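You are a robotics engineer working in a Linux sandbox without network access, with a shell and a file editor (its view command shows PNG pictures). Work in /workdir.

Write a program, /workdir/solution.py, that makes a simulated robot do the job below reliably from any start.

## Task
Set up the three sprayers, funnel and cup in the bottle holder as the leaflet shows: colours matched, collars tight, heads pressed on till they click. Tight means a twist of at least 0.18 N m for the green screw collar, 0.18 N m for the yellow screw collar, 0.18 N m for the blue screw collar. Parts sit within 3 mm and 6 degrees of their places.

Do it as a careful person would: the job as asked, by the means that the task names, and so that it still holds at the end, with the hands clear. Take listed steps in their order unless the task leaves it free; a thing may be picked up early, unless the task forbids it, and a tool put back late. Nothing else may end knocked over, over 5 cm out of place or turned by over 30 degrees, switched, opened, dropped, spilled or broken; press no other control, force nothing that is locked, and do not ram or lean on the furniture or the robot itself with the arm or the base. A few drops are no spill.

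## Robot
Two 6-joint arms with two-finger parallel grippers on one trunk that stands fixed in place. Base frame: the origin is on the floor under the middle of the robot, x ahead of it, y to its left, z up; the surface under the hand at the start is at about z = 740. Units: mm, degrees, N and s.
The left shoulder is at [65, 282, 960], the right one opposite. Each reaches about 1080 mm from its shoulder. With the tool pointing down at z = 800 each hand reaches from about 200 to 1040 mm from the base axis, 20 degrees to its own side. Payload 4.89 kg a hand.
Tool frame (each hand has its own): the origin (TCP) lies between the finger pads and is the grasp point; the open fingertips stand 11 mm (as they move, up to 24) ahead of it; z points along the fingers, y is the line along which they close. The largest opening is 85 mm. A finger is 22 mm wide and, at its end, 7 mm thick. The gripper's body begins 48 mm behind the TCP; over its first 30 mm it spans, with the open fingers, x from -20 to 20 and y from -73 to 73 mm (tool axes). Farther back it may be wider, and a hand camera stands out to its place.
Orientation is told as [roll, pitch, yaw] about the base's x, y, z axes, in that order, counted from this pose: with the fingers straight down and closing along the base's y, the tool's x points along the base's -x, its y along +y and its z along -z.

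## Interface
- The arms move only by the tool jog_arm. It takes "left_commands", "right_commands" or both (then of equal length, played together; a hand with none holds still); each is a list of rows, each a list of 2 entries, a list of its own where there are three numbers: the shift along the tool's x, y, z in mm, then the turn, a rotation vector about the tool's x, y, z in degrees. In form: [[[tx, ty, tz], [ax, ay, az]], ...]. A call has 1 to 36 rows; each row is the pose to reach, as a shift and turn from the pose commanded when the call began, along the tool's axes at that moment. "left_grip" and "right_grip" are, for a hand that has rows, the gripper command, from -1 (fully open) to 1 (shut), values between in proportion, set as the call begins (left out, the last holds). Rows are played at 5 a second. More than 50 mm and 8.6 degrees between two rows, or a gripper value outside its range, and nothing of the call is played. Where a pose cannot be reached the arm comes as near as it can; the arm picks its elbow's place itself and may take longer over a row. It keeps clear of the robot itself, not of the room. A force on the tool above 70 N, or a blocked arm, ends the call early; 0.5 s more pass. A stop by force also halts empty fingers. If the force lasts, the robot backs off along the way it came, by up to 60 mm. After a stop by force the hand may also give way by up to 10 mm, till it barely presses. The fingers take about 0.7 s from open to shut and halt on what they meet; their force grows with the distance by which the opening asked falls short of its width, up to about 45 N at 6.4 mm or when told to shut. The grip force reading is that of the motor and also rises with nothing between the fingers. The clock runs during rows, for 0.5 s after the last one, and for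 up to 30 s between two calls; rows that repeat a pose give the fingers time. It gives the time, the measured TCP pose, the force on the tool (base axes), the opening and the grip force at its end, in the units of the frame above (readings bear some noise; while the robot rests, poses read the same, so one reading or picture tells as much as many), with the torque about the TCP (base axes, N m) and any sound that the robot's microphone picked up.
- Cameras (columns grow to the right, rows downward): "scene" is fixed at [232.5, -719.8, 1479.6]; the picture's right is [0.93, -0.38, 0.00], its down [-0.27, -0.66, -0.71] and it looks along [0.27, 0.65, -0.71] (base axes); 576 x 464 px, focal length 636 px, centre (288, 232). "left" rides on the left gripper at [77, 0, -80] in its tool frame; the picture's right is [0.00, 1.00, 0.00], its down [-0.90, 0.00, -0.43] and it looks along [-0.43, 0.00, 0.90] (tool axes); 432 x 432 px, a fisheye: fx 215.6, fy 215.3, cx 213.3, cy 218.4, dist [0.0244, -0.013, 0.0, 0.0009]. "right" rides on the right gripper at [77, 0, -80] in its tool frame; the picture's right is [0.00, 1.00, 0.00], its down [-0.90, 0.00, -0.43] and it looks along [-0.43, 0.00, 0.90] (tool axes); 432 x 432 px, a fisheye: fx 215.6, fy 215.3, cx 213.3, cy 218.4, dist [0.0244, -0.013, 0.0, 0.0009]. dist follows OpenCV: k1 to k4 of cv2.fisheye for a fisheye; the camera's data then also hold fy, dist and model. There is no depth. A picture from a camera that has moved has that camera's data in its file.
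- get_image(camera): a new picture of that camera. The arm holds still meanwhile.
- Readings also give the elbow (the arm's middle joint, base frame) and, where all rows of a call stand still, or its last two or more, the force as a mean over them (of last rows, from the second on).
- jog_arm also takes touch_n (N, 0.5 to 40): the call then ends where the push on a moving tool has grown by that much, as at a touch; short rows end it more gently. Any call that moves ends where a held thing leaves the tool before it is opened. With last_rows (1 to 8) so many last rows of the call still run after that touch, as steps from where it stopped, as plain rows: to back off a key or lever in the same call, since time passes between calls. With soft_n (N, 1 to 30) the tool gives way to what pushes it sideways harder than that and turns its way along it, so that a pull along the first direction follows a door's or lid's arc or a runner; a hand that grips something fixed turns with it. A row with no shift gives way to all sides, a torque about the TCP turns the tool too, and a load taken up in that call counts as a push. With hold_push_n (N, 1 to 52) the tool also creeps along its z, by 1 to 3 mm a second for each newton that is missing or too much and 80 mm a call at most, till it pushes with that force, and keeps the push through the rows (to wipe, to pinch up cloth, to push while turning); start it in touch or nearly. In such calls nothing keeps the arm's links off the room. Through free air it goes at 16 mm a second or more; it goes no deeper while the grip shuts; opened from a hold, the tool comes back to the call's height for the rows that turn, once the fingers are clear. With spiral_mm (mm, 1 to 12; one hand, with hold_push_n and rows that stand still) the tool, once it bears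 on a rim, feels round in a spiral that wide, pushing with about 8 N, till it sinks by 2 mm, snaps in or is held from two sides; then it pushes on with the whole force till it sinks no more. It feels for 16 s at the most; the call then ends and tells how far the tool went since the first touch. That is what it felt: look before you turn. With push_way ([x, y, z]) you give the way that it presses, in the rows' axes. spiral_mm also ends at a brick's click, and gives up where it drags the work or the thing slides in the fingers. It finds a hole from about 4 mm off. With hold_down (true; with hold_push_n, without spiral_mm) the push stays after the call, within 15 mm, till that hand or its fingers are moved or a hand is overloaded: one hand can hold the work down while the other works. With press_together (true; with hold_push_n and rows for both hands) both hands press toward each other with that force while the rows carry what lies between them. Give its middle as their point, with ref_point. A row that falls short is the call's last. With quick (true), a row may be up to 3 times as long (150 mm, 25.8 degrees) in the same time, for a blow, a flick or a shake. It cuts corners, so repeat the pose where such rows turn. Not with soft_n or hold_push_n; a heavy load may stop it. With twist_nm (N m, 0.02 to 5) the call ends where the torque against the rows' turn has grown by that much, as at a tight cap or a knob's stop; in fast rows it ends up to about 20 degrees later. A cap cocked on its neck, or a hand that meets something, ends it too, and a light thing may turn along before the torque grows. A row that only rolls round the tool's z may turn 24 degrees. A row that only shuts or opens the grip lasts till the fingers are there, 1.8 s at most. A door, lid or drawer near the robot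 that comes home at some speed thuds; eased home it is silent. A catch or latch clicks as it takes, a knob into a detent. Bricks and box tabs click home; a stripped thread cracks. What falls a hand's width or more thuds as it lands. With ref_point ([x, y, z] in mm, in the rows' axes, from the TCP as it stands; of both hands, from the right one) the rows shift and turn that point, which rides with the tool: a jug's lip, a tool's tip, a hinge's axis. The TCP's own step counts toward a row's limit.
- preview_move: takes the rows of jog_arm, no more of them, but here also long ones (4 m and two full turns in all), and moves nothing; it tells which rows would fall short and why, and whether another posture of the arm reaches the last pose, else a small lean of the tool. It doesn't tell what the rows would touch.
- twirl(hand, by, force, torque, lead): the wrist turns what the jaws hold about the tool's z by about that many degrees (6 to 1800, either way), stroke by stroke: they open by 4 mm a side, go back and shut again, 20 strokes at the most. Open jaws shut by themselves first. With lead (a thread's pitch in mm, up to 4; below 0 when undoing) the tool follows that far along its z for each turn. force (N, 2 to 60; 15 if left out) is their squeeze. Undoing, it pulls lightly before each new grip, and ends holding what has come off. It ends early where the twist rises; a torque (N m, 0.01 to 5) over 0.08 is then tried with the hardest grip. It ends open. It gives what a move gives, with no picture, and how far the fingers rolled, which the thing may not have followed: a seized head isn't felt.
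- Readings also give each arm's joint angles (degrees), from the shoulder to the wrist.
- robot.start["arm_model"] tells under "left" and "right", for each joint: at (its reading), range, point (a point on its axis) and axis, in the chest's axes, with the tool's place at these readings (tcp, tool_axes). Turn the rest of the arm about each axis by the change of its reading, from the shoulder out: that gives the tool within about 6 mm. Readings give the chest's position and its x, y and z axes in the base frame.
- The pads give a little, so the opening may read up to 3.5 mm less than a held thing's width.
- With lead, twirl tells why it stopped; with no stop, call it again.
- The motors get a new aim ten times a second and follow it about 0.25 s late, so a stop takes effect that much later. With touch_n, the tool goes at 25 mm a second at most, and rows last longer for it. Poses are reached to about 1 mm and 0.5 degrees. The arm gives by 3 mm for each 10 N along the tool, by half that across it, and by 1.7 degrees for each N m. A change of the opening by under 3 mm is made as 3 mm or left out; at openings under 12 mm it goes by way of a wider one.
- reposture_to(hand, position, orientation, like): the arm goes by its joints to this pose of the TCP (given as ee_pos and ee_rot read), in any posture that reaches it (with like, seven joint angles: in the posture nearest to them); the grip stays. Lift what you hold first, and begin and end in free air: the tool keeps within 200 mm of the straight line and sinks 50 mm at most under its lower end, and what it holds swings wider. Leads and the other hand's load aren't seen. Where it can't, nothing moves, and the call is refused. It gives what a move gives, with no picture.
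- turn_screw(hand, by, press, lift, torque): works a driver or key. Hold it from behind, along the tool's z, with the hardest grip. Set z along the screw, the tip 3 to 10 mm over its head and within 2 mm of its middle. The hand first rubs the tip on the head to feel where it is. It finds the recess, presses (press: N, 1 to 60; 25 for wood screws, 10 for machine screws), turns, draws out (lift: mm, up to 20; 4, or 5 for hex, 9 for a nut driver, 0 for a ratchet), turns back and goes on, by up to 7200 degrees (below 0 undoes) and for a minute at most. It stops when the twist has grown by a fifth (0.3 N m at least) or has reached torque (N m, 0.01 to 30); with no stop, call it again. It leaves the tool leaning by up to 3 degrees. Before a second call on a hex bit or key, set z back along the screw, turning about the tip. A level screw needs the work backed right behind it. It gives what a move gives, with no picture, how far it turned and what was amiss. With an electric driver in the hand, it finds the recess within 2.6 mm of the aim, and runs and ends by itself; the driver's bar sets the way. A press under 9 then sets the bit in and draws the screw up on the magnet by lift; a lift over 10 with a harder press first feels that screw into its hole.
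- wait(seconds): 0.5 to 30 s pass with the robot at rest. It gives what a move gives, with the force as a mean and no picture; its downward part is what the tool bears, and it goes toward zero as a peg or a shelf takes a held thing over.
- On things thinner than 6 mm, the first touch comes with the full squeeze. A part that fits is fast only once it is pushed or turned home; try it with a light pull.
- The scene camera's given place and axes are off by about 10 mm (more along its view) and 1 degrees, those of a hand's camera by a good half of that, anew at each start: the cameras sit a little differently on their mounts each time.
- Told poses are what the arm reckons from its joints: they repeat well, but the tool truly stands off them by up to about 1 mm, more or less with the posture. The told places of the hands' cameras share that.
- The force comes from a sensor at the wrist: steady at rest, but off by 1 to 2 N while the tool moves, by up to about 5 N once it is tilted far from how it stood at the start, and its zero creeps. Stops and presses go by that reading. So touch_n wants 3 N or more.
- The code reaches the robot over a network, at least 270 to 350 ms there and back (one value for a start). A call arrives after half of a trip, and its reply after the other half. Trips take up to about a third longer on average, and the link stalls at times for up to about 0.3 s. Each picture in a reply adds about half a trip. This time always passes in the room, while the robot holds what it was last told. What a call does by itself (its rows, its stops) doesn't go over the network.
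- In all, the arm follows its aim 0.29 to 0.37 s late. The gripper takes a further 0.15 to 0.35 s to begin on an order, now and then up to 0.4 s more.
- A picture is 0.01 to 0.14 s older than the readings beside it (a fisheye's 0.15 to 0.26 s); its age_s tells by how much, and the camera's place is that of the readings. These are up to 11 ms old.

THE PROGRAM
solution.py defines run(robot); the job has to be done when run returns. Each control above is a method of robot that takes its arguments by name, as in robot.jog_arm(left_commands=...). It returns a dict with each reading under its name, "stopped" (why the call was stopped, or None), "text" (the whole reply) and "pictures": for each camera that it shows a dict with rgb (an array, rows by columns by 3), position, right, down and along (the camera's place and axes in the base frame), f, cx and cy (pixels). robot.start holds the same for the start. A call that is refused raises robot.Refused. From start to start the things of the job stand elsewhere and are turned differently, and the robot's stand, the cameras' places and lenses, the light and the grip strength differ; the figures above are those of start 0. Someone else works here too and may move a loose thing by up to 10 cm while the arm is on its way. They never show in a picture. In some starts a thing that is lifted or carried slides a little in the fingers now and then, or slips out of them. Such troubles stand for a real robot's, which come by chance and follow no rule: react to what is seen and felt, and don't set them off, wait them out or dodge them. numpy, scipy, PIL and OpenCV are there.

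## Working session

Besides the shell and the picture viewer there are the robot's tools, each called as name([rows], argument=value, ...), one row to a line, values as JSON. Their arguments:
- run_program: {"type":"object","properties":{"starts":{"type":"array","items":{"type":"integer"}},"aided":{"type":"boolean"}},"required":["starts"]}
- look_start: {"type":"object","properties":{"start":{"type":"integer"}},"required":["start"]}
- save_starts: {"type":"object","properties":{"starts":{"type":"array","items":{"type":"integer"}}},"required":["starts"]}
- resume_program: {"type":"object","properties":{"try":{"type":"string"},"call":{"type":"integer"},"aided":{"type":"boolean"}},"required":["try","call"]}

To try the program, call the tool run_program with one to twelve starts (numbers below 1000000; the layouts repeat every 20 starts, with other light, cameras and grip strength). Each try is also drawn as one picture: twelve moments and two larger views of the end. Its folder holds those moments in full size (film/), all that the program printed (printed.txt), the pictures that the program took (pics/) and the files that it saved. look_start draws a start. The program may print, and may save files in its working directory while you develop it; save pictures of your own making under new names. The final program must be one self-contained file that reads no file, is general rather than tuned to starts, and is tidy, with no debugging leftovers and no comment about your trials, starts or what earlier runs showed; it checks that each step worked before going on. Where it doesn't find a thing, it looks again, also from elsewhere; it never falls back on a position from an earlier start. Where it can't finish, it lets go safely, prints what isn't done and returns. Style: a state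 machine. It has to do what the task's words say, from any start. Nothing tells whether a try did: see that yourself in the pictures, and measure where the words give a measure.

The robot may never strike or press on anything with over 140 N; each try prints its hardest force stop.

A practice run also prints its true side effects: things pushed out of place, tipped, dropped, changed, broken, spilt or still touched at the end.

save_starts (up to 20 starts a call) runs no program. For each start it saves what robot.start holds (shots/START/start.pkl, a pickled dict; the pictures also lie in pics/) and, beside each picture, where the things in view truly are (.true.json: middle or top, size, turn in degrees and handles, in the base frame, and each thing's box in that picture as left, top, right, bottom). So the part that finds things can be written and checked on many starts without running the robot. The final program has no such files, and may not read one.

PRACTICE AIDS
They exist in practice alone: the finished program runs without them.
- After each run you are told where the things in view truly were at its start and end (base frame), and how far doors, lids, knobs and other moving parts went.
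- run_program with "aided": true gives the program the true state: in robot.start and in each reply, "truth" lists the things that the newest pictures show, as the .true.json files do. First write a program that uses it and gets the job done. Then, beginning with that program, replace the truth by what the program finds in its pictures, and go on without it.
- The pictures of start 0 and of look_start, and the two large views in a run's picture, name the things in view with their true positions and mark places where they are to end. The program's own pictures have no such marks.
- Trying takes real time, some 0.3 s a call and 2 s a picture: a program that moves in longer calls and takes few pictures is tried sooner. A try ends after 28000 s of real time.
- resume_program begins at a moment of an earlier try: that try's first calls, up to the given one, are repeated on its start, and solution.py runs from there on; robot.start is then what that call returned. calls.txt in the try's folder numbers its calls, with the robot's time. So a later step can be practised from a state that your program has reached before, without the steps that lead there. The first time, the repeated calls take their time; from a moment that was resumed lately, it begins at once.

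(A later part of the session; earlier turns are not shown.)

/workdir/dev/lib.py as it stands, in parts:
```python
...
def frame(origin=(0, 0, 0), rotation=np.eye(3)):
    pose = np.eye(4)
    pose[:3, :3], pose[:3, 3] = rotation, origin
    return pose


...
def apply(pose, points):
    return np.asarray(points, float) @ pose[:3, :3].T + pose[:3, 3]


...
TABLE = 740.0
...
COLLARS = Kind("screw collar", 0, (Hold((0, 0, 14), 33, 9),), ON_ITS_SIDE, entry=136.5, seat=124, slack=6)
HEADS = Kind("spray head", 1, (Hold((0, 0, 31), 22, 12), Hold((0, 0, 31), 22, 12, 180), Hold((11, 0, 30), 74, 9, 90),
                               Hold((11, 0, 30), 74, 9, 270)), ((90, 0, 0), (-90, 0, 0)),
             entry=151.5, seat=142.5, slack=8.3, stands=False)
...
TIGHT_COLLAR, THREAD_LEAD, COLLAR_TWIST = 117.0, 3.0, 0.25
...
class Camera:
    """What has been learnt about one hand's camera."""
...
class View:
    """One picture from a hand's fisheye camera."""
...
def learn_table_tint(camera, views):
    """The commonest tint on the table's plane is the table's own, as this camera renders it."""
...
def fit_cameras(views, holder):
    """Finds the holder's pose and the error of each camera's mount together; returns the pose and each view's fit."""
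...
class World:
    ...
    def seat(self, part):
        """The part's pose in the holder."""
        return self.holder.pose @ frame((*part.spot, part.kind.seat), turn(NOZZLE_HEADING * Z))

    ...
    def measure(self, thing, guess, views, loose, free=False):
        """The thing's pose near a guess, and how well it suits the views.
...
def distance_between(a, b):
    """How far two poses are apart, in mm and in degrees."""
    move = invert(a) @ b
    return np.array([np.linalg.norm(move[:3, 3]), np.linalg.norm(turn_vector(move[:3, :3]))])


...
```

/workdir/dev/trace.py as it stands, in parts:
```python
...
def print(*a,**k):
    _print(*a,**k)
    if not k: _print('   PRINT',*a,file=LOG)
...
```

View /workdir/v/b.png

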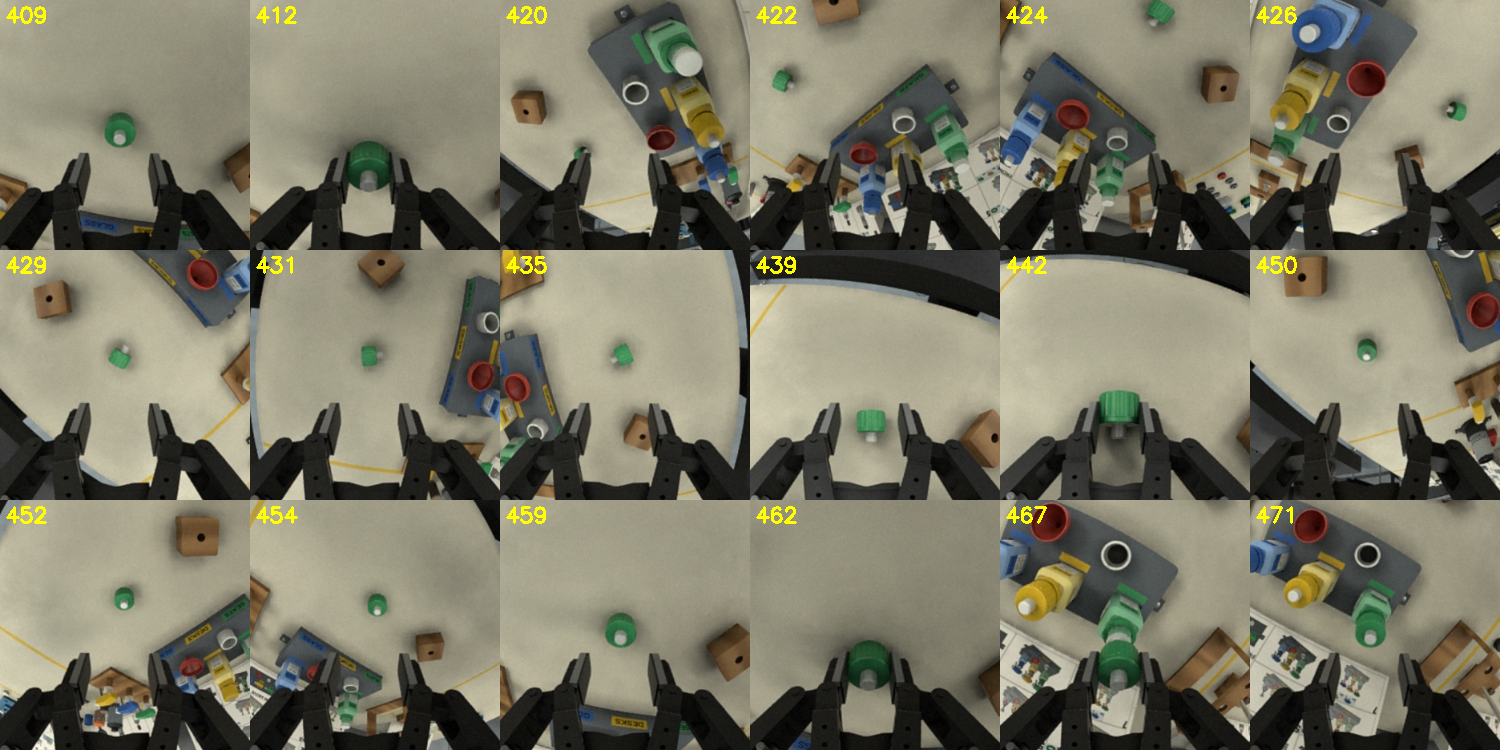

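run_program(starts=[64,65,66,67,68,69,70,71,72,73,74,75])

```text
start 64: the program ran to its end; ended at 1135 s after 354 calls; force stops 0; side effects: none; picture: runs/028_start64/film.png
truly, at the start (base frame, mm): green bottle middle [765.0, 187.0, 800.0], turned 117.0 degrees; green neck ring middle [419.0, 327.0, 745.0], turned 59.0 degrees; dip tube middle [658.0, 350.0, 811.0], turned -90.0 degrees; yellow bottle middle [880.0, 354.0, 800.0], turned 97.0 degrees; yellow neck ring middle [480.0, 171.0, 745.0], turned 161.0 degrees; dip tube middle [715.0, 350.0, 811.0], turned -90.0 degrees; blue bottle middle [341.0, 180.0, 800.0], turned 79.0 degrees; blue neck ring middle [509.0, -89.0, 745.0], turned 19.0 degrees; dip tube middle [772.0, 350.0, 811.0], turned -90.0 degrees; dosing cup middle [519.0, 104.0, 768.0], turned -155.0 degrees; small red funnel middle [568.0, 370.0, 771.0], turned -37.0 degrees; green screw collar middle [515.0, 29.0, 757.0], turned -81.0 degrees; green spray head middle [661.0, -177.0, 796.0], turned -84.0 degrees; yellow screw collar middle [407.0, 18.0, 757.0], turned 158.0 degrees; yellow spray head middle [511.0, -192.0, 796.0], turned -84.0 degrees; blue screw collar middle [434.0, 93.0, 757.0], turned -148.0 degrees
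truly, at the end (base frame, mm): green bottle middle [680.0, 139.0, 806.0], turned 90.0 degrees; green neck ring middle [680.0, 139.0, 849.0], turned 45.0 degrees; yellow bottle middle [680.0, 49.0, 806.0], turned 90.0 degrees; yellow neck ring middle [679.0, 49.0, 849.0], turned 161.0 degrees; blue bottle middle [681.0, -41.0, 806.0], turned 90.0 degrees; blue neck ring middle [681.0, -41.0, 849.0], turned -11.0 degrees; dosing cup middle [613.0, 95.0, 774.0], turned -155.0 degrees; small red funnel middle [613.0, 5.0, 782.0], turned -82.0 degrees; green screw collar middle [680.0, 139.0, 874.0], turned -83.0 degrees; green spray head middle [680.0, 129.0, 897.0], turned -90.0 degrees; yellow screw collar middle [680.0, 49.0, 874.0], turned 154.0 degrees; yellow spray head middle [680.0, 39.0, 897.0], turned -90.0 degrees; blue screw collar middle [681.0, -41.0, 874.0], turned -162.0 degrees; blue spray head middle [681.0, -51.0, 897.0], turned -90.0 degrees; vacuum motor unit middle [580.0, -400.0, 808.0], turned -90.0 degrees; new filter middle [500.0, -510.0, 770.0], turned -90.0 degrees
The green spray head is no longer where it was.
The sprayer set is complete.

start 65: the program ran to its end; ended at 1076 s after 348 calls; force stops 0; side effects: none; picture: runs/028_start65/film.png
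truly, at the start (base frame, mm): green bottle middle [657.0, 205.0, 800.0], turned 77.0 degrees; green neck ring middle [790.0, 263.0, 745.0], turned -106.0 degrees; dip tube middle [761.0, 365.0, 811.0], turned -68.0 degrees; yellow bottle middle [875.0, 176.0, 800.0], turned 28.0 degrees; yellow neck ring middle [688.0, 284.0, 745.0], turned 117.0 degrees; dip tube middle [814.0, 387.0, 811.0], turned -68.0 degrees; blue bottle middle [508.0, 351.0, 800.0], turned 130.0 degrees; blue neck ring middle [856.0, 259.0, 745.0], turned -114.0 degrees; dip tube middle [867.0, 408.0, 811.0], turned -68.0 degrees; dosing cup middle [544.0, -193.0, 768.0], turned -139.0 degrees; small red funnel middle [560.0, 232.0, 771.0], turned 33.0 degrees; green screw collar middle [840.0, -58.0, 757.0], turned -20.0 degrees; green spray head middle [858.0, -166.0, 796.0], turned -89.0 degrees; yellow screw collar middle [658.0, 130.0, 757.0], turned -32.0 degrees; yellow spray head middle [708.0, -169.0, 796.0], turned -89.0 degrees; blue screw collar middle [544.0, -110.0, 757.0], turned 39.0 degrees
truly, at the end (base frame, mm): green bottle middle [780.0, 191.0, 806.0], turned 91.0 degrees; green neck ring middle [780.0, 191.0, 849.0], turned 135.0 degrees; yellow bottle middle [780.0, 100.0, 806.0], turned 1.0 degrees; yellow neck ring middle [780.0, 100.0, 849.0], turned 104.0 degrees; blue bottle middle [780.0, 10.0, 806.0], turned 90.0 degrees; blue neck ring middle [780.0, 10.0, 849.0], turned -128.0 degrees; dosing cup middle [713.0, 145.0, 774.0], turned -109.0 degrees; small red funnel middle [713.0, 55.0, 782.0], turned 19.0 degrees; green screw collar middle [780.0, 190.0, 874.0], turned -24.0 degrees; green spray head middle [780.0, 180.0, 897.0], turned -90.0 degrees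; yellow screw collar middle [780.0, 100.0, 874.0], turned -60.0 degrees; yellow spray head middle [780.0, 89.0, 897.0], turned -90.0 degrees; blue screw collar middle [780.0, 10.0, 874.0], turned 25.0 degrees; blue spray head middle [780.0, 0.0, 897.0], turned -92.0 degrees; new filter middle [600.0, -460.0, 770.0], turned -90.0 degrees; vacuum motor unit middle [680.0, -350.0, 808.0], turned -90.0 degrees
The sprayer set is complete.

start 66: the program ran to its end; ended at 1120 s after 383 calls; force stops 0; side effects: none; picture: runs/028_start66/film.png
truly, at the start (base frame, mm): green bottle middle [604.0, 105.0, 800.0], turned 14.0 degrees; green neck ring middle [837.0, -13.0, 745.0], turned 28.0 degrees; dip tube middle [728.0, 366.0, 811.0], turned -93.0 degrees; yellow bottle middle [948.0, 370.0, 800.0], turned -120.0 degrees; yellow neck ring middle [672.0, 202.0, 745.0], turned -38.0 degrees; dip tube middle [785.0, 362.0, 811.0], turned -93.0 degrees; blue bottle middle [475.0, 31.0, 800.0], turned 123.0 degrees; blue neck ring middle [698.0, 272.0, 745.0], turned -1.0 degrees; dip tube middle [842.0, 359.0, 811.0], turned -93.0 degrees; dosing cup middle [475.0, -74.0, 768.0], turned -129.0 degrees; small red funnel middle [820.0, 248.0, 771.0], turned -157.0 degrees; green screw collar middle [587.0, -32.0, 757.0], turned 103.0 degrees; green spray head middle [870.0, -172.0, 796.0], turned -86.0 degrees; yellow screw collar middle [648.0, -253.0, 757.0], turned 116.0 degrees; yellow spray head middle [720.0, -181.0, 796.0], turned -86.0 degrees; blue screw collar middle [446.0, 160.0, 757.0], turned -151.0 degrees
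truly, at the end (base frame, mm): green bottle middle [781.0, 139.0, 806.0], turned 0.0 degrees; green neck ring middle [780.0, 139.0, 849.0], turned 75.0 degrees; yellow bottle middle [780.0, 50.0, 806.0], turned -179.0 degrees; yellow neck ring middle [780.0, 50.0, 849.0], turned -22.0 degrees; blue bottle middle [780.0, -40.0, 806.0], turned 90.0 degrees; blue neck ring middle [779.0, -40.0, 849.0], turned -60.0 degrees; dosing cup middle [712.0, 95.0, 774.0], turned -100.0 degrees; small red funnel middle [713.0, 5.0, 782.0], turned -173.0 degrees; green screw collar middle [781.0, 139.0, 874.0], turned 94.0 degrees; green spray head middle [781.0, 129.0, 897.0], turned -90.0 degrees; yellow screw collar middle [780.0, 50.0, 874.0], turned 134.0 degrees; yellow spray head middle [780.0, 39.0, 897.0], turned -90.0 degrees; blue screw collar middle [780.0, -40.0, 874.0], turned 158.0 degrees; blue spray head middle [780.0, -51.0, 897.0], turned -91.0 degrees; new filter middle [600.0, -510.0, 770.0], turned -90.0 degrees; vacuum motor unit middle [680.0, -400.0, 808.0], turned -90.0 degrees
The green bottle is not in the fingers.
The green screw collar is not in the fingers.
The sprayer set is complete.

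start 67: the program ran to its end; ended at 1112 s after 360 calls; force stops 0; side effects: none; picture: runs/028_start67/film.png
truly, at the start (base frame, mm): green bottle middle [797.0, 185.0, 800.0], turned 4.0 degrees; green neck ring middle [615.0, 185.0, 745.0], turned -12.0 degrees; dip tube middle [816.0, 351.0, 811.0], turned -108.0 degrees; yellow bottle middle [683.0, 304.0, 800.0], turned 40.0 degrees; yellow neck ring middle [565.0, -116.0, 745.0], turned 140.0 degrees; dip tube middle [871.0, 334.0, 811.0], turned -108.0 degrees; blue bottle middle [795.0, 45.0, 800.0], turned 113.0 degrees; blue neck ring middle [416.0, -118.0, 745.0], turned 119.0 degrees; dip tube middle [925.0, 317.0, 811.0], turned -108.0 degrees; dosing cup middle [467.0, -207.0, 768.0], turned -98.0 degrees; small red funnel middle [539.0, 186.0, 771.0], turned -80.0 degrees; green screw collar middle [612.0, -25.0, 757.0], turned 140.0 degrees; green spray head middle [820.0, -169.0, 796.0], turned -78.0 degrees; yellow screw collar middle [422.0, 179.0, 757.0], turned -34.0 degrees; yellow spray head middle [673.0, -201.0, 796.0], turned -78.0 degrees; blue screw collar middle [549.0, -193.0, 757.0], turned -11.0 degrees
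truly, at the end (base frame, mm): green bottle middle [730.0, 140.0, 806.0], turned -1.0 degrees; green neck ring middle [730.0, 140.0, 849.0], turned -14.0 degrees; yellow bottle middle [730.0, 49.0, 806.0], turned 0.0 degrees; yellow neck ring middle [729.0, 49.0, 849.0], turned 154.0 degrees; blue bottle middle [730.0, -41.0, 806.0], turned 91.0 degrees; blue neck ring middle [729.0, -41.0, 849.0], turned 106.0 degrees; dosing cup middle [664.0, 95.0, 774.0], turned -86.0 degrees; small red funnel middle [663.0, 5.0, 782.0], turned -96.0 degrees; green screw collar middle [730.0, 140.0, 874.0], turned 114.0 degrees; green spray head middle [730.0, 129.0, 897.0], turned -90.0 degrees; yellow screw collar middle [730.0, 49.0, 874.0], turned -55.0 degrees; yellow spray head middle [730.0, 39.0, 897.0], turned -90.0 degrees; blue screw collar middle [730.0, -41.0, 874.0], turned -29.0 degrees; blue spray head middle [730.0, -51.0, 897.0], turned -90.0 degrees; new filter middle [550.0, -510.0, 770.0], turned -90.0 degrees; vacuum motor unit middle [630.0, -400.0, 808.0], turned -90.0 degrees
The cup is not in the fingers.
The sprayer set is complete.

start 68: the program ran to its end; ended at 1016 s after 331 calls; force stops 0; side effects: none; picture: runs/028_start68/film.png
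truly, at the start (base frame, mm): green bottle middle [514.0, 181.0, 800.0], turned -85.0 degrees; green neck ring middle [812.0, 92.0, 745.0], turned -142.0 degrees; dip tube middle [702.0, 317.0, 811.0], turned -66.0 degrees; yellow bottle middle [787.0, 187.0, 800.0], turned 17.0 degrees; yellow neck ring middle [470.0, 350.0, 745.0], turned 173.0 degrees; dip tube middle [754.0, 341.0, 811.0], turned -66.0 degrees; blue bottle middle [615.0, 194.0, 800.0], turned -148.0 degrees; blue neck ring middle [551.0, 62.0, 745.0], turned 38.0 degrees; dip tube middle [806.0, 365.0, 811.0], turned -66.0 degrees; dosing cup middle [535.0, -311.0, 768.0], turned -3.0 degrees; small red funnel middle [442.0, 151.0, 771.0], turned 179.0 degrees; green screw collar middle [797.0, -108.0, 757.0], turned 26.0 degrees; green spray head middle [801.0, -220.0, 796.0], turned -94.0 degrees; yellow screw collar middle [501.0, -39.0, 757.0], turned -41.0 degrees; yellow spray head middle [652.0, -211.0, 796.0], turned -94.0 degrees; blue screw collar middle [490.0, -127.0, 757.0], turned -95.0 degrees
truly, at the end (base frame, mm): green bottle middle [730.0, 140.0, 806.0], turned -89.0 degrees; green neck ring middle [730.0, 140.0, 849.0], turned -66.0 degrees; yellow bottle middle [730.0, 49.0, 806.0], turned 0.0 degrees; yellow neck ring middle [730.0, 50.0, 849.0], turned 143.0 degrees; blue bottle middle [730.0, -40.0, 806.0], turned -178.0 degrees; blue neck ring middle [731.0, -39.0, 849.0], turned 25.0 degrees; dosing cup middle [663.0, 96.0, 774.0], turned 27.0 degrees; small red funnel middle [663.0, 5.0, 782.0], turned 165.0 degrees; green screw collar middle [730.0, 140.0, 874.0], turned 6.0 degrees; green spray head middle [730.0, 130.0, 897.0], turned -90.0 degrees;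 yellow screw collar middle [730.0, 49.0, 874.0], turned -50.0 degrees; yellow spray head middle [730.0, 39.0, 897.0], turned -90.0 degrees; blue screw collar middle [730.0, -40.0, 874.0], turned -114.0 degrees; blue spray head middle [730.0, -50.0, 897.0], turned -90.0 degrees; new filter middle [550.0, -510.0, 770.0], turned -90.0 degrees; vacuum motor unit middle [630.0, -400.0, 808.0], turned -90.0 degrees
The sprayer set is complete.

start 69: the program ran to its end; ended at 966 s after 334 calls; force stops 0; side effects: none; picture: runs/028_start69/film.png
truly, at the start (base frame, mm): green bottle middle [546.0, 70.0, 800.0], turned -165.0 degrees; green neck ring middle [406.0, -92.0, 745.0], turned -171.0 degrees; dip tube middle [632.0, 150.0, 811.0], turned -78.0 degrees; yellow bottle middle [832.0, 273.0, 800.0], turned -157.0 degrees; yellow neck ring middle [509.0, -83.0, 745.0], turned 71.0 degrees; dip tube middle [688.0, 162.0, 811.0], turned -78.0 degrees; blue bottle middle [511.0, -193.0, 800.0], turned 142.0 degrees; blue neck ring middle [753.0, -205.0, 745.0], turned 54.0 degrees; dip tube middle [743.0, 174.0, 811.0], turned -78.0 degrees; dosing cup middle [377.0, -261.0, 768.0], turned 76.0 degrees; small red funnel middle [311.0, 36.0, 771.0], turned 104.0 degrees; green screw collar middle [476.0, -448.0, 757.0], turned -167.0 degrees; green spray head middle [677.0, -326.0, 796.0], turned -96.0 degrees; yellow screw collar middle [735.0, -119.0, 757.0], turned -162.0 degrees; yellow spray head middle [528.0, -310.0, 796.0], turned -96.0 degrees; blue screw collar middle [468.0, 38.0, 757.0], turned 144.0 degrees
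truly, at the end (base frame, mm): green bottle middle [681.0, -11.0, 806.0], turned -180.0 degrees; green neck ring middle [680.0, -11.0, 849.0], turned -171.0 degrees; dip tube middle [681.0, -190.0, 816.0], turned -105.0 degrees; yellow bottle middle [681.0, -101.0, 806.0], turned -90.0 degrees; yellow neck ring middle [681.0, -102.0, 849.0], turned 58.0 degrees; dip tube middle [681.0, -100.0, 816.0], turned -90.0 degrees; blue bottle middle [680.0, -190.0, 806.0], turned 90.0 degrees; blue neck ring middle [680.0, -191.0, 849.0], turned 40.0 degrees; dip tube middle [680.0, -10.0, 816.0], turned -104.0 degrees; dosing cup middle [614.0, -55.0, 774.0], turned 92.0 degrees; small red funnel middle [613.0, -145.0, 782.0], turned 75.0 degrees; green screw collar middle [681.0, -11.0, 874.0], turned -126.0 degrees; green spray head middle [681.0, -21.0, 897.0], turned -90.0 degrees; yellow screw collar middle [681.0, -101.0, 874.0], turned 135.0 degrees; yellow spray head middle [681.0, -111.0, 897.0], turned -90.0 degrees; blue screw collar middle [680.0, -190.0, 874.0], turned 118.0 degrees
The sprayer set is complete.

start 70: the program ran to its end; ended at 988 s after 333 calls; force stops 0; side effects: none; picture: runs/028_start70/film.png
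truly, at the start (base frame, mm): green bottle middle [461.0, 49.0, 800.0], turned 162.0 degrees; green neck ring middle [503.0, -64.0, 745.0], turned -102.0 degrees; dip tube middle [606.0, 280.0, 811.0], turned -77.0 degrees; yellow bottle middle [761.0, -24.0, 800.0], turned 21.0 degrees; yellow neck ring middle [387.0, 21.0, 745.0], turned 73.0 degrees; dip tube middle [661.0, 293.0, 811.0], turned -77.0 degrees; blue bottle middle [795.0, 276.0, 800.0], turned 162.0 degrees; blue neck ring middle [383.0, -93.0, 745.0], turned 148.0 degrees; dip tube middle [717.0, 306.0, 811.0], turned -77.0 degrees; dosing cup middle [399.0, -221.0, 768.0], turned 135.0 degrees; small red funnel middle [553.0, 177.0, 771.0], turned 65.0 degrees; green screw collar middle [755.0, -269.0, 757.0], turned 24.0 degrees; green spray head middle [662.0, -240.0, 796.0], turned -105.0 degrees; yellow screw collar middle [535.0, 105.0, 757.0], turned -29.0 degrees; yellow spray head middle [517.0, -201.0, 796.0], turned -105.0 degrees; blue screw collar middle [717.0, 157.0, 757.0], turned -164.0 degrees
truly, at the end (base frame, mm): green bottle middle [680.0, 90.0, 806.0], turned -180.0 degrees; green neck ring middle [679.0, 90.0, 849.0], turned -89.0 degrees; yellow bottle middle [679.0, 0.0, 806.0], turned 0.0 degrees; yellow neck ring middle [679.0, 0.0, 849.0], turned 76.0 degrees; blue bottle middle [681.0, -90.0, 806.0], turned -179.0 degrees; blue neck ring middle [681.0, -91.0, 849.0], turned 133.0 degrees; dip tube middle [681.0, 90.0, 816.0], turned -91.0 degrees; dosing cup middle [614.0, 44.0, 774.0], turned 151.0 degrees; small red funnel middle [613.0, -45.0, 782.0], turned 48.0 degrees; green screw collar middle [680.0, 90.0, 874.0], turned 131.0 degrees; green spray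 head middle [680.0, 79.0, 897.0], turned -90.0 degrees; yellow screw collar middle [679.0, 0.0, 874.0], turned -56.0 degrees; yellow spray head middle [679.0, -11.0, 897.0], turned -90.0 degrees; blue screw collar middle [681.0, -90.0, 874.0], turned -134.0 degrees; blue spray head middle [681.0, -101.0, 897.0], turned -90.0 degrees; vacuum motor unit middle [580.0, -450.0, 808.0], turned -90.0 degrees
The sprayer set is complete.

start 71: the program ran to its end; ended at 1464 s after 459 calls; force stops 0; side effects: none; picture: runs/028_start71/film.png
truly, at the start (base frame, mm): green bottle middle [759.0, -33.0, 800.0], turned -90.0 degrees; green neck ring middle [502.0, 326.0, 745.0], turned -20.0 degrees; dip tube middle [661.0, 289.0, 811.0], turned -72.0 degrees; yellow bottle middle [387.0, 191.0, 800.0], turned -155.0 degrees; yellow neck ring middle [493.0, 155.0, 745.0], turned -84.0 degrees; dip tube middle [716.0, 306.0, 811.0], turned -72.0 degrees; blue bottle middle [414.0, 278.0, 800.0], turned -140.0 degrees; blue neck ring middle [761.0, 198.0, 745.0], turned 98.0 degrees; dip tube middle [770.0, 323.0, 811.0], turned -72.0 degrees; dosing cup middle [557.0, -325.0, 768.0], turned 136.0 degrees; small red funnel middle [427.0, -83.0, 771.0], turned -159.0 degrees; green screw collar middle [479.0, -284.0, 757.0], turned 155.0 degrees; green spray head middle [773.0, -194.0, 796.0], turned -88.0 degrees; yellow screw collar middle [318.0, -106.0, 757.0], turned -5.0 degrees; yellow spray head middle [623.0, -200.0, 796.0], turned -88.0 degrees; blue screw collar middle [737.0, 56.0, 757.0], turned 130.0 degrees
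truly, at the end (base frame, mm): green bottle middle [680.0, 90.0, 806.0], turned -88.0 degrees; green neck ring middle [679.0, 91.0, 849.0], turned -33.0 degrees; dip tube middle [681.0, -90.0, 816.0], turned -103.0 degrees; yellow bottle middle [680.0, 0.0, 806.0], turned -179.0 degrees; yellow neck ring middle [680.0, 0.0, 849.0], turned -97.0 degrees; dip tube middle [680.0, 0.0, 816.0], turned -104.0 degrees; blue bottle middle [680.0, -90.0, 806.0], turned -178.0 degrees; blue neck ring middle [680.0, -90.0, 849.0], turned 77.0 degrees; dip tube middle [680.0, 91.0, 816.0], turned -92.0 degrees; dosing cup middle [613.0, 46.0, 774.0], turned -163.0 degrees; small red funnel middle [613.0, -45.0, 782.0], turned -160.0 degrees; green screw collar middle [680.0, 90.0, 874.0], turned 168.0 degrees; green spray head middle [680.0, 80.0, 897.0], turned -90.0 degrees; yellow screw collar middle [680.0, 0.0, 874.0], turned -17.0 degrees; yellow spray head middle [680.0, -11.0, 897.0], turned -90.0 degrees; blue screw collar middle [680.0, -90.0, 874.0], turned 128.0 degrees
The yellow screw collar is not in the fingers.
The green spray head is not in the fingers.
The sprayer set is complete.

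start 72: the program ran to its end; ended at 1050 s after 361 calls; force stops 0; side effects: none; picture: runs/028_start72/film.png
truly, at the start (base frame, mm): green bottle middle [729.0, 174.0, 800.0], turned -175.0 degrees; green neck ring middle [813.0, 3.0, 745.0], turned -96.0 degrees; dip tube middle [719.0, 261.0, 811.0], turned -82.0 degrees; yellow bottle middle [798.0, 118.0, 800.0], turned -96.0 degrees; yellow neck ring middle [375.0, 78.0, 745.0], turned 67.0 degrees; dip tube middle [775.0, 269.0, 811.0], turned -82.0 degrees; blue bottle middle [538.0, 291.0, 800.0], turned 77.0 degrees; blue neck ring middle [529.0, 97.0, 745.0], turned -39.0 degrees; dip tube middle [832.0, 277.0, 811.0], turned -82.0 degrees; dosing cup middle [573.0, -1.0, 768.0], turned 58.0 degrees; small red funnel middle [721.0, -46.0, 777.0], turned 81.0 degrees; green screw collar middle [828.0, -164.0, 757.0], turned -14.0 degrees; green spray head middle [824.0, -273.0, 796.0], turned -86.0 degrees; yellow screw collar middle [568.0, -265.0, 757.0], turned 47.0 degrees; yellow spray head middle [674.0, -283.0, 796.0], turned -86.0 degrees; blue screw collar middle [812.0, -87.0, 757.0], turned 60.0 degrees
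truly, at the end (base frame, mm): green bottle middle [730.0, 40.0, 806.0], turned -90.0 degrees; green neck ring middle [730.0, 39.0, 849.0], turned -111.0 degrees; dip tube middle [730.0, -50.0, 816.0], turned -104.0 degrees; yellow bottle middle [730.0, -50.0, 806.0], turned -89.0 degrees; yellow neck ring middle [731.0, -49.0, 849.0], turned 36.0 degrees; dip tube middle [730.0, 40.0, 816.0], turned -89.0 degrees; blue bottle middle [730.0, -140.0, 806.0], turned 90.0 degrees; blue neck ring middle [730.0, -140.0, 849.0], turned -59.0 degrees; dip tube middle [729.0, -140.0, 816.0], turned -122.0 degrees; dosing cup middle [663.0, -4.0, 774.0], turned 59.0 degrees; small red funnel middle [663.0, -95.0, 782.0], turned 82.0 degrees; green screw collar middle [730.0, 40.0, 874.0], turned -31.0 degrees; green spray head middle [730.0, 29.0, 897.0], turned -90.0 degrees; yellow screw collar middle [730.0, -50.0, 874.0], turned 45.0 degrees; yellow spray head middle [730.0, -60.0, 897.0], turned -90.0 degrees; blue screw collar middle [730.0, -140.0, 874.0], turned -89.0 degrees
The blue neck ring is not in the fingers.
The sprayer set is complete.

start 73: the program ran to its end; ended at 971 s after 335 calls; force stops 0; side effects: none; picture: runs/028_start73/film.png
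truly, at the start (base frame, mm): green bottle middle [860.0, 207.0, 800.0], turned 112.0 degrees; green neck ring middle [702.0, -277.0, 745.0], turned -176.0 degrees; dip tube middle [652.0, 198.0, 811.0], turned -94.0 degrees; yellow bottle middle [539.0, -7.0, 800.0], turned 95.0 degrees; yellow neck ring middle [472.0, 82.0, 745.0], turned -83.0 degrees; dip tube middle [709.0, 195.0, 811.0], turned -94.0 degrees; blue bottle middle [545.0, -99.0, 800.0], turned -84.0 degrees; blue neck ring middle [482.0, -217.0, 745.0], turned 86.0 degrees; dip tube middle [766.0, 191.0, 811.0], turned -94.0 degrees; dosing cup middle [738.0, -123.0, 768.0], turned 99.0 degrees; small red funnel middle [394.0, 45.0, 771.0], turned -20.0 degrees; green screw collar middle [464.0, -394.0, 757.0], turned 16.0 degrees; green spray head middle [727.0, -363.0, 796.0], turned -88.0 degrees; yellow screw collar middle [737.0, 42.0, 757.0], turned 99.0 degrees; yellow spray head middle [577.0, -368.0, 796.0], turned -88.0 degrees; blue screw collar middle [367.0, -306.0, 757.0], turned 109.0 degrees
truly, at the end (base frame, mm): green bottle middle [680.0, -10.0, 806.0], turned 90.0 degrees; green neck ring middle [681.0, -11.0, 849.0], turned 95.0 degrees; dip tube middle [680.0, -190.0, 816.0], turned -115.0 degrees; yellow bottle middle [680.0, -100.0, 806.0], turned 91.0 degrees; yellow neck ring middle [679.0, -100.0, 849.0], turned -113.0 degrees; dip tube middle [680.0, -100.0, 816.0], turned -119.0 degrees; blue bottle middle [680.0, -190.0, 806.0], turned -89.0 degrees; blue neck ring middle [679.0, -190.0, 849.0], turned 87.0 degrees; dip tube middle [680.0, -10.0, 816.0], turned -120.0 degrees; dosing cup middle [614.0, -55.0, 774.0], turned 115.0 degrees; small red funnel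 middle [613.0, -145.0, 782.0], turned -51.0 degrees; green screw collar middle [680.0, -10.0, 874.0], turned 49.0 degrees; green spray head middle [681.0, -21.0, 897.0], turned -90.0 degrees; yellow screw collar middle [680.0, -100.0, 874.0], turned 95.0 degrees; yellow spray head middle [680.0, -111.0, 897.0], turned -90.0 degrees; blue screw collar middle [680.0, -190.0, 874.0], turned 111.0 degrees
The sprayer set is complete.

start 74: the program ran to its end; ended at 1045 s after 370 calls; force stops 0; side effects: none; picture: runs/028_start74/film.png
truly, at the start (base frame, mm): green bottle middle [765.0, 16.0, 800.0], turned 15.0 degrees; green neck ring middle [356.0, -166.0, 745.0], turned 125.0 degrees; dip tube middle [766.0, 165.0, 811.0], turned -82.0 degrees; yellow bottle middle [893.0, 273.0, 800.0], turned -67.0 degrees; yellow neck ring middle [340.0, -5.0, 745.0], turned 73.0 degrees; dip tube middle [823.0, 172.0, 811.0], turned -82.0 degrees; blue bottle middle [443.0, -10.0, 800.0], turned 154.0 degrees; blue neck ring middle [531.0, -265.0, 745.0], turned -50.0 degrees; dip tube middle [879.0, 180.0, 811.0], turned -82.0 degrees; dosing cup middle [490.0, -341.0, 768.0], turned -173.0 degrees; small red funnel middle [437.0, -113.0, 771.0], turned 15.0 degrees; green screw collar middle [739.0, -186.0, 757.0], turned -47.0 degrees; green spray head middle [763.0, -321.0, 796.0], turned -90.0 degrees; yellow screw collar middle [526.0, -180.0, 757.0], turned -168.0 degrees; yellow spray head middle [613.0, -322.0, 796.0], turned -90.0 degrees; blue screw collar middle [354.0, -298.0, 757.0], turned -67.0 degrees
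truly, at the end (base frame, mm): green bottle middle [680.0, -10.0, 806.0], turned 1.0 degrees; green neck ring middle [680.0, -10.0, 849.0], turned 141.0 degrees; dip tube middle [681.0, -190.0, 816.0], turned -119.0 degrees; yellow bottle middle [680.0, -100.0, 806.0], turned 1.0 degrees; yellow neck ring middle [680.0, -100.0, 849.0], turned 43.0 degrees; dip tube middle [680.0, -100.0, 816.0], turned -104.0 degrees; blue bottle middle [681.0, -190.0, 806.0], turned 90.0 degrees; blue neck ring middle [681.0, -190.0, 849.0], turned -34.0 degrees; dip tube middle [680.0, -10.0, 816.0], turned -105.0 degrees; dosing cup middle [614.0, -55.0, 774.0], turned -157.0 degrees; small red funnel middle [613.0, -145.0, 782.0], turned -1.0 degrees; green screw collar middle [680.0, -10.0, 874.0], turned -36.0 degrees; green spray head middle [680.0, -21.0, 897.0], turned -90.0 degrees; yellow screw collar middle [680.0, -100.0, 874.0], turned -180.0 degrees; yellow spray head middle [680.0, -111.0, 897.0], turned -90.0 degrees; blue screw collar middle [681.0, -190.0, 874.0], turned -64.0 degrees
The cup is not in the fingers.
The sprayer set is complete.

start 75: the program ran to its end; ended at 1182 s after 372 calls; force stops 0; side effects: none; picture: runs/028_start75/film.png
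truly, at the start (base frame, mm): green bottle middle [537.0, 73.0, 800.0], turned -114.0 degrees; green neck ring middle [552.0, -146.0, 745.0], turned -136.0 degrees; dip tube middle [643.0, 206.0, 811.0], turned -96.0 degrees; yellow bottle middle [511.0, 294.0, 800.0], turned 25.0 degrees; yellow neck ring middle [465.0, 34.0, 745.0], turned -179.0 degrees; dip tube middle [700.0, 200.0, 811.0], turned -96.0 degrees; blue bottle middle [906.0, 211.0, 800.0], turned -70.0 degrees; blue neck ring middle [767.0, 34.0, 745.0], turned 106.0 degrees; dip tube middle [757.0, 194.0, 811.0], turned -96.0 degrees; dosing cup middle [517.0, -20.0, 768.0], turned 9.0 degrees; small red funnel middle [378.0, 43.0, 771.0], turned 151.0 degrees; green screw collar middle [479.0, -407.0, 757.0], turned 48.0 degrees; green spray head middle [717.0, -269.0, 796.0], turned -88.0 degrees; yellow screw collar middle [329.0, -218.0, 757.0], turned 80.0 degrees; yellow spray head middle [567.0, -275.0, 796.0], turned -88.0 degrees; blue screw collar middle [418.0, -70.0, 757.0], turned 38.0 degrees
truly, at the end (base frame, mm): green bottle middle [681.0, 40.0, 806.0], turned -89.0 degrees; green neck ring middle [680.0, 39.0, 849.0], turned -119.0 degrees; dip tube middle [681.0, 40.0, 816.0], turned -104.0 degrees; yellow bottle middle [680.0, -50.0, 806.0], turned 1.0 degrees; yellow neck ring middle [680.0, -49.0, 849.0], turned 166.0 degrees; dip tube middle [680.0, -49.0, 816.0], turned -119.0 degrees; blue bottle middle [680.0, -140.0, 806.0], turned 1.0 degrees; blue neck ring middle [680.0, -141.0, 849.0], turned 167.0 degrees; dip tube middle [680.0, -140.0, 816.0], turned -119.0 degrees; dosing cup middle [613.0, -5.0, 774.0], turned 9.0 degrees; small red funnel middle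 [613.0, -95.0, 782.0], turned 89.0 degrees; green screw collar middle [681.0, 40.0, 874.0], turned 79.0 degrees; green spray head middle [681.0, 29.0, 897.0], turned -90.0 degrees; yellow screw collar middle [680.0, -50.0, 874.0], turned 64.0 degrees; yellow spray head middle [680.0, -60.0, 897.0], turned -90.0 degrees; blue screw collar middle [680.0, -140.0, 874.0], turned 6.0 degrees
The funnel is no longer where it was.
The sprayer set is complete.
```

```bash
cd /workdir; python - <<'E'
import cv2,glob,numpy as np
ims=[]
for s in (52,54,55,69,71,72,73,74,75):
    im=cv2.imread(glob.glob(f'runs/02[78]_start{s}/film.png')[0])[600:1000,40:620].copy(); cv2.putText(im,str(s),(5,22),0,.7,(255,255,255),2); ims.append(im)
cv2.imwrite('v/a.png',np.vstack([np.hstack(ims[k:k+3]) for k in (0,3,6)]))
E
wc -l /tmp/benchC.txt; grep WRONG /tmp/benchC.txt; cmp solution.py runs/028_start75/solution.py && echo same
```

```text
69 /tmp/benchC.txt
024_start7_097 green dip tube [774. 154. 779.] 119 8 WRONG 0.38 ([781.0, 159.0, 784.0], 38)  111s
026_start10_076 blue dip tube [690. 175. 769.] 65 8 WRONG 0.46 ([556.0, 109.0, 753.0], 89) among 74s
026_start10_117 green dip tube [683. 262. 752.] 90 8 WRONG 0.56 ([680.0, 269.0, 756.0], 92) among 69s
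026_start14_123 yellow spray head [ 647. -128.  807.] 174 8 WRONG 0.28 ([636.0, -122.0, 788.0], 90)  77s
026_start7_177 green dip tube [787.  13. 774.] 113 8 WRONG 0.75 ([731.0, 140.0, 816.0], 1)  43s
same
```

View /workdir/v/a.png

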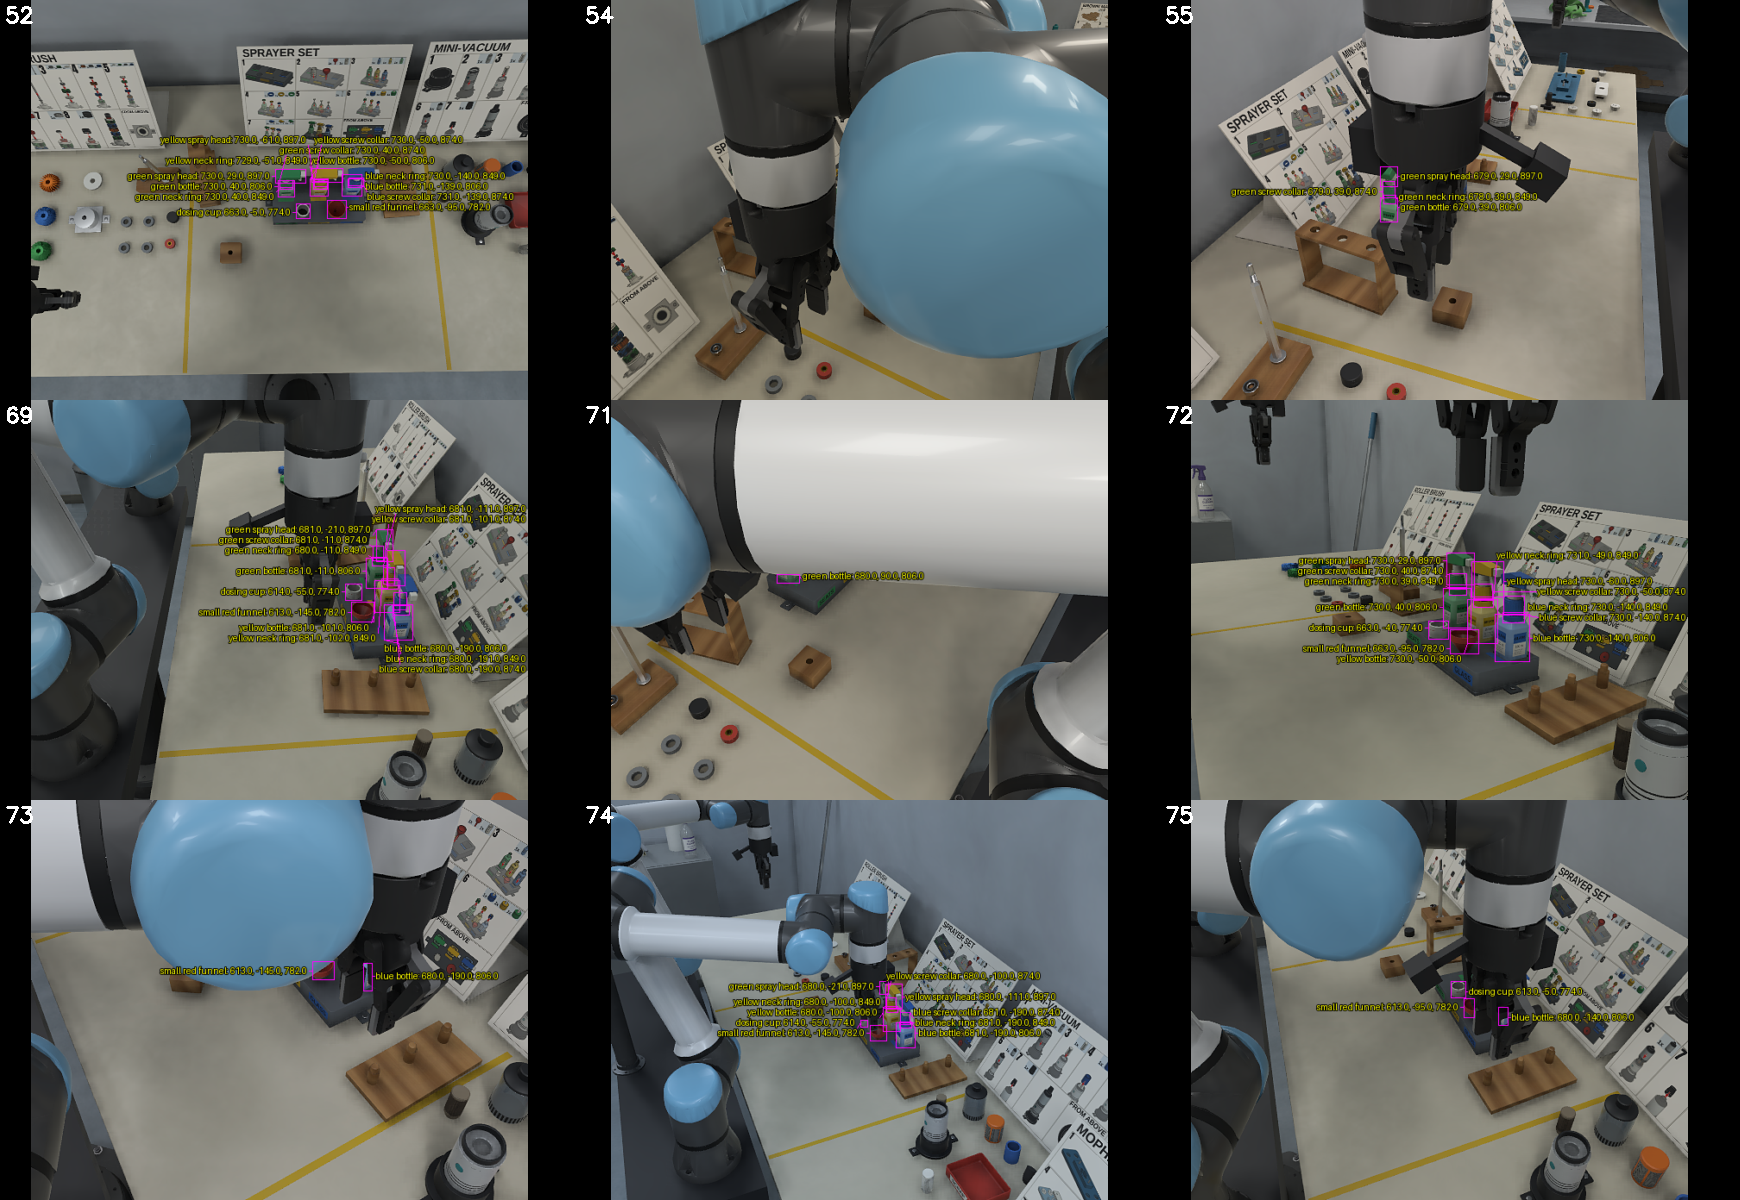

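```bash
cd /workdir; pkill -f bench.py; export OMP_NUM_THREADS=1; cat runs/028_start75/pics/$(ls runs/028_start75/pics | grep json | tail -1) | head -c 600; echo; cat > /tmp/meas.py <<'E'
from rl import *
import json,os
YB={52:(730,-50),54:(680,-100),55:(680,-50),69:(680,-100),71:(680,0),72:(730,-50),73:(680,-100),74:(680,-100),75:(680,-50)}
def load(f,cams,opening):
    p=json.load(open(f[:-4]+'.json')); p['rgb']=cv2.imread(f)[...,::-1].copy(); side=f.split('_')[-1][:-4]
    return View(p,cams[side],opening)
ims=[]
for s in map(int,sys.argv[1:]):
    run=glob.glob('/workdir/runs/02[78]_start%d'%s)[0]; fs=[f for f in sorted(glob.glob(run+'/pics/*.png')) if 'scene' not in f and not os.path.basename(f).startswith('000')]
    cams={k:Camera() for k in ('left','right')}; V=[load(f,cams,85) for f in fs[:22]]
    for c in cams.values(): learn_table_tint(c,V[:12])
    pose,sc=fit_cameras(V[12:22],frame((YB[s][0]-30,YB[s][1],TABLE)))
    for c in cams.values(): c.margin=2.
    W=World(); W.holder.pose,W.holder.missing=pose,False
    for p in W.parts: p.pose,p.missing,p.done=W.seat(p),False,True
    for p in W.parts:
        if p.kind is COLLARS: p.pose[2,3]=TABLE+TIGHT_COLLAR
    last=[load(f,cams,37) for f in fs[-4:]]; out=[]
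    for h in (p for p in W.parts if p.kind is HEADS):
        q,score=W.measure(h,W.measure(h,h.pose,last,4,True)[0],last,2,True); d=distance_between(q,W.seat(h))
        out.append('%s %s off %.1fmm %.1fdeg fit %.2f'%(h.name[:4],apply(q,h.shape.centre).round(1),*d,score))
    print(s,' | '.join(out),flush=True)
E
export PYTHONPATH=$PYTHONPATH:/workdir/dev; (python /tmp/meas.py 52 54 55 69 71 > /tmp/b0.txt 2>&1 & python /tmp/meas.py 72 73 74 75 > /tmp/b1.txt 2>&1; wait); cat /tmp/b0.txt /tmp/b1.txt
python - <<'E'
import cv2,glob,numpy as np
ims=[]
for s in range(64,76):
    f=sorted(glob.glob(f'runs/028_start{s}/pics/*.png'))[-2]; im=cv2.imread(f)[50:330,76:356]
    im=np.clip(im*1.3,0,255).astype(np.uint8); cv2.putText(im,str(s),(5,22),0,.7,(0,255,255),2); ims.append(im)
cv2.imwrite('v/a.png',np.vstack([np.hstack(ims[k:k+4]) for k in (0,4,8)]))
E
grep -h "twirl" runs/026_start1[12]/log.txt | cut -c1-420 | head -4
```

```text
{"position": [724.3, -180.3, 1056.5], "right": [-0.8656, -0.5008, 0.0024], "down": [-0.3795, 0.659, 0.6493], "along": [-0.3267, 0.5612, -0.7605], "f": 215.6, "cx": 213.3, "cy": 218.4, "fy": 215.3, "dist": [0.0244, -0.013, 0.0, 0.0009], "model": "fisheye", "age_s": 0.193}
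52 gree [730.8  29.9 896.6] off 0.7mm 1.0deg fit 0.75 | yell [731.2 -60.4 896.9] off 0.6mm 1.2deg fit 0.69 | blue [ 732.1 -150.   897.3] off 1.2mm 1.2deg fit 0.83
54 gree [682.  -20.1 896.2] off 1.5mm 0.7deg fit 0.80 | yell [ 681.3 -110.6  896.5] off 0.9mm 1.0deg fit 0.75 | blue [ 681.3 -201.5  896.5] off 1.1mm 0.6deg fit 0.85
55 gree [680.   28.  897.1] off 0.5mm 1.0deg fit 0.85 | yell [680.8 -62.1 896.5] off 1.2mm 0.8deg fit 0.74 | blue [ 680.6 -152.3  896.4] off 1.2mm 0.9deg fit 0.84
69 gree [680.9 -21.9 896.9] off 1.0mm 0.5deg fit 0.88 | yell [ 680.8 -112.3  897. ] off 1.3mm 1.4deg fit 0.74 | blue [ 680.3 -202.   897.1] off 0.5mm 1.1deg fit 0.85
71 gree [680.   80.4 897.1] off 0.7mm 0.7deg fit 0.80 | yell [678.9 -10.5 896.6] off 0.6mm 0.7deg fit 0.73 | blue [678.7 -99.6 896.6] off 1.0mm 1.1deg fit 0.87
72 gree [729.2  30.1 896.9] off 0.6mm 1.4deg fit 0.82 | yell [730.5 -59.5 896.7] off 0.9mm 1.0deg fit 0.79 | blue [ 730.6 -150.4  896.7] off 0.3mm 0.5deg fit 0.86
73 gree [682.3 -21.9 896.2] off 1.3mm 1.4deg fit 0.75 | yell [ 680.9 -112.2  896.6] off 0.7mm 1.2deg fit 0.74 | blue [ 681.1 -201.8  896.4] off 0.7mm 1.0deg fit 0.84
74 gree [679.2 -21.9 897.9] off 1.0mm 0.8deg fit 0.79 | yell [ 679.1 -112.1  897.9] off 1.0mm 1.5deg fit 0.78 | blue [ 679.8 -201.9  898.2] off 1.1mm 1.2deg fit 0.86
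75 gree [680.4  29.  897. ] off 0.8mm 1.6deg fit 0.85 | yell [679.6 -60.8 896.7] off 0.6mm 0.9deg fit 0.75 | blue [ 679.9 -151.8  896.6] off 1.2mm 1.7deg fit 0.79
   #329 twirl right 0 {'by': 1400, 'force': 15, 'torque': 0.25, 'lead': 3.0} t 1002.9 [679.6, 0.6, 887.2] [-0.1, 0.2, -1.6] F [-0.5, 0.8, -0.3] T [-0.16, -0.05, 0.0] op 49.3 fingers rolled: 726.0 | strokes: 7 | stopped: the twist at the wrist rose to the torque asked for
   #369 twirl right 0 {'by': 1400, 'force': 15, 'torque': 0.25, 'lead': 3.0} t 1187.0 [680.4, -89.1, 887.2] [-0.5, 0.5, 46.9] F [0.3, 1.0, -0.6] T [-0.17, 0.06, 0.02] op 48.3 fingers rolled: 736.0 | strokes: 7 | stopped: the twist at the wrist rose to the torque asked for
   #456 twirl left 0 {'by': 1400, 'force': 15, 'torque': 0.25, 'lead': 3.0} t 1520.8 [680.3, 90.1, 887.4] [0.0, 0.4, 19.2] F [-0.9, -1.1, 0.1] T [0.17, -0.14, 0.01] op 48.3 fingers rolled: 741.0 | strokes: 7 | stopped: the twist at the wrist rose to the torque asked for
   #263 twirl right 0 {'by': 1400, 'force': 15, 'torque': 0.25, 'lead': 3.0} t 773.4 [730.2, -49.9, 886.9] [-0.1, 0.4, 50.3] F [0.6, 0.4, 1.4] T [-0.06, 0.1, 0.02] op 48.8 fingers rolled: 742.0 | strokes: 7 | stopped: the twist at the wrist rose to the torque asked for
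```

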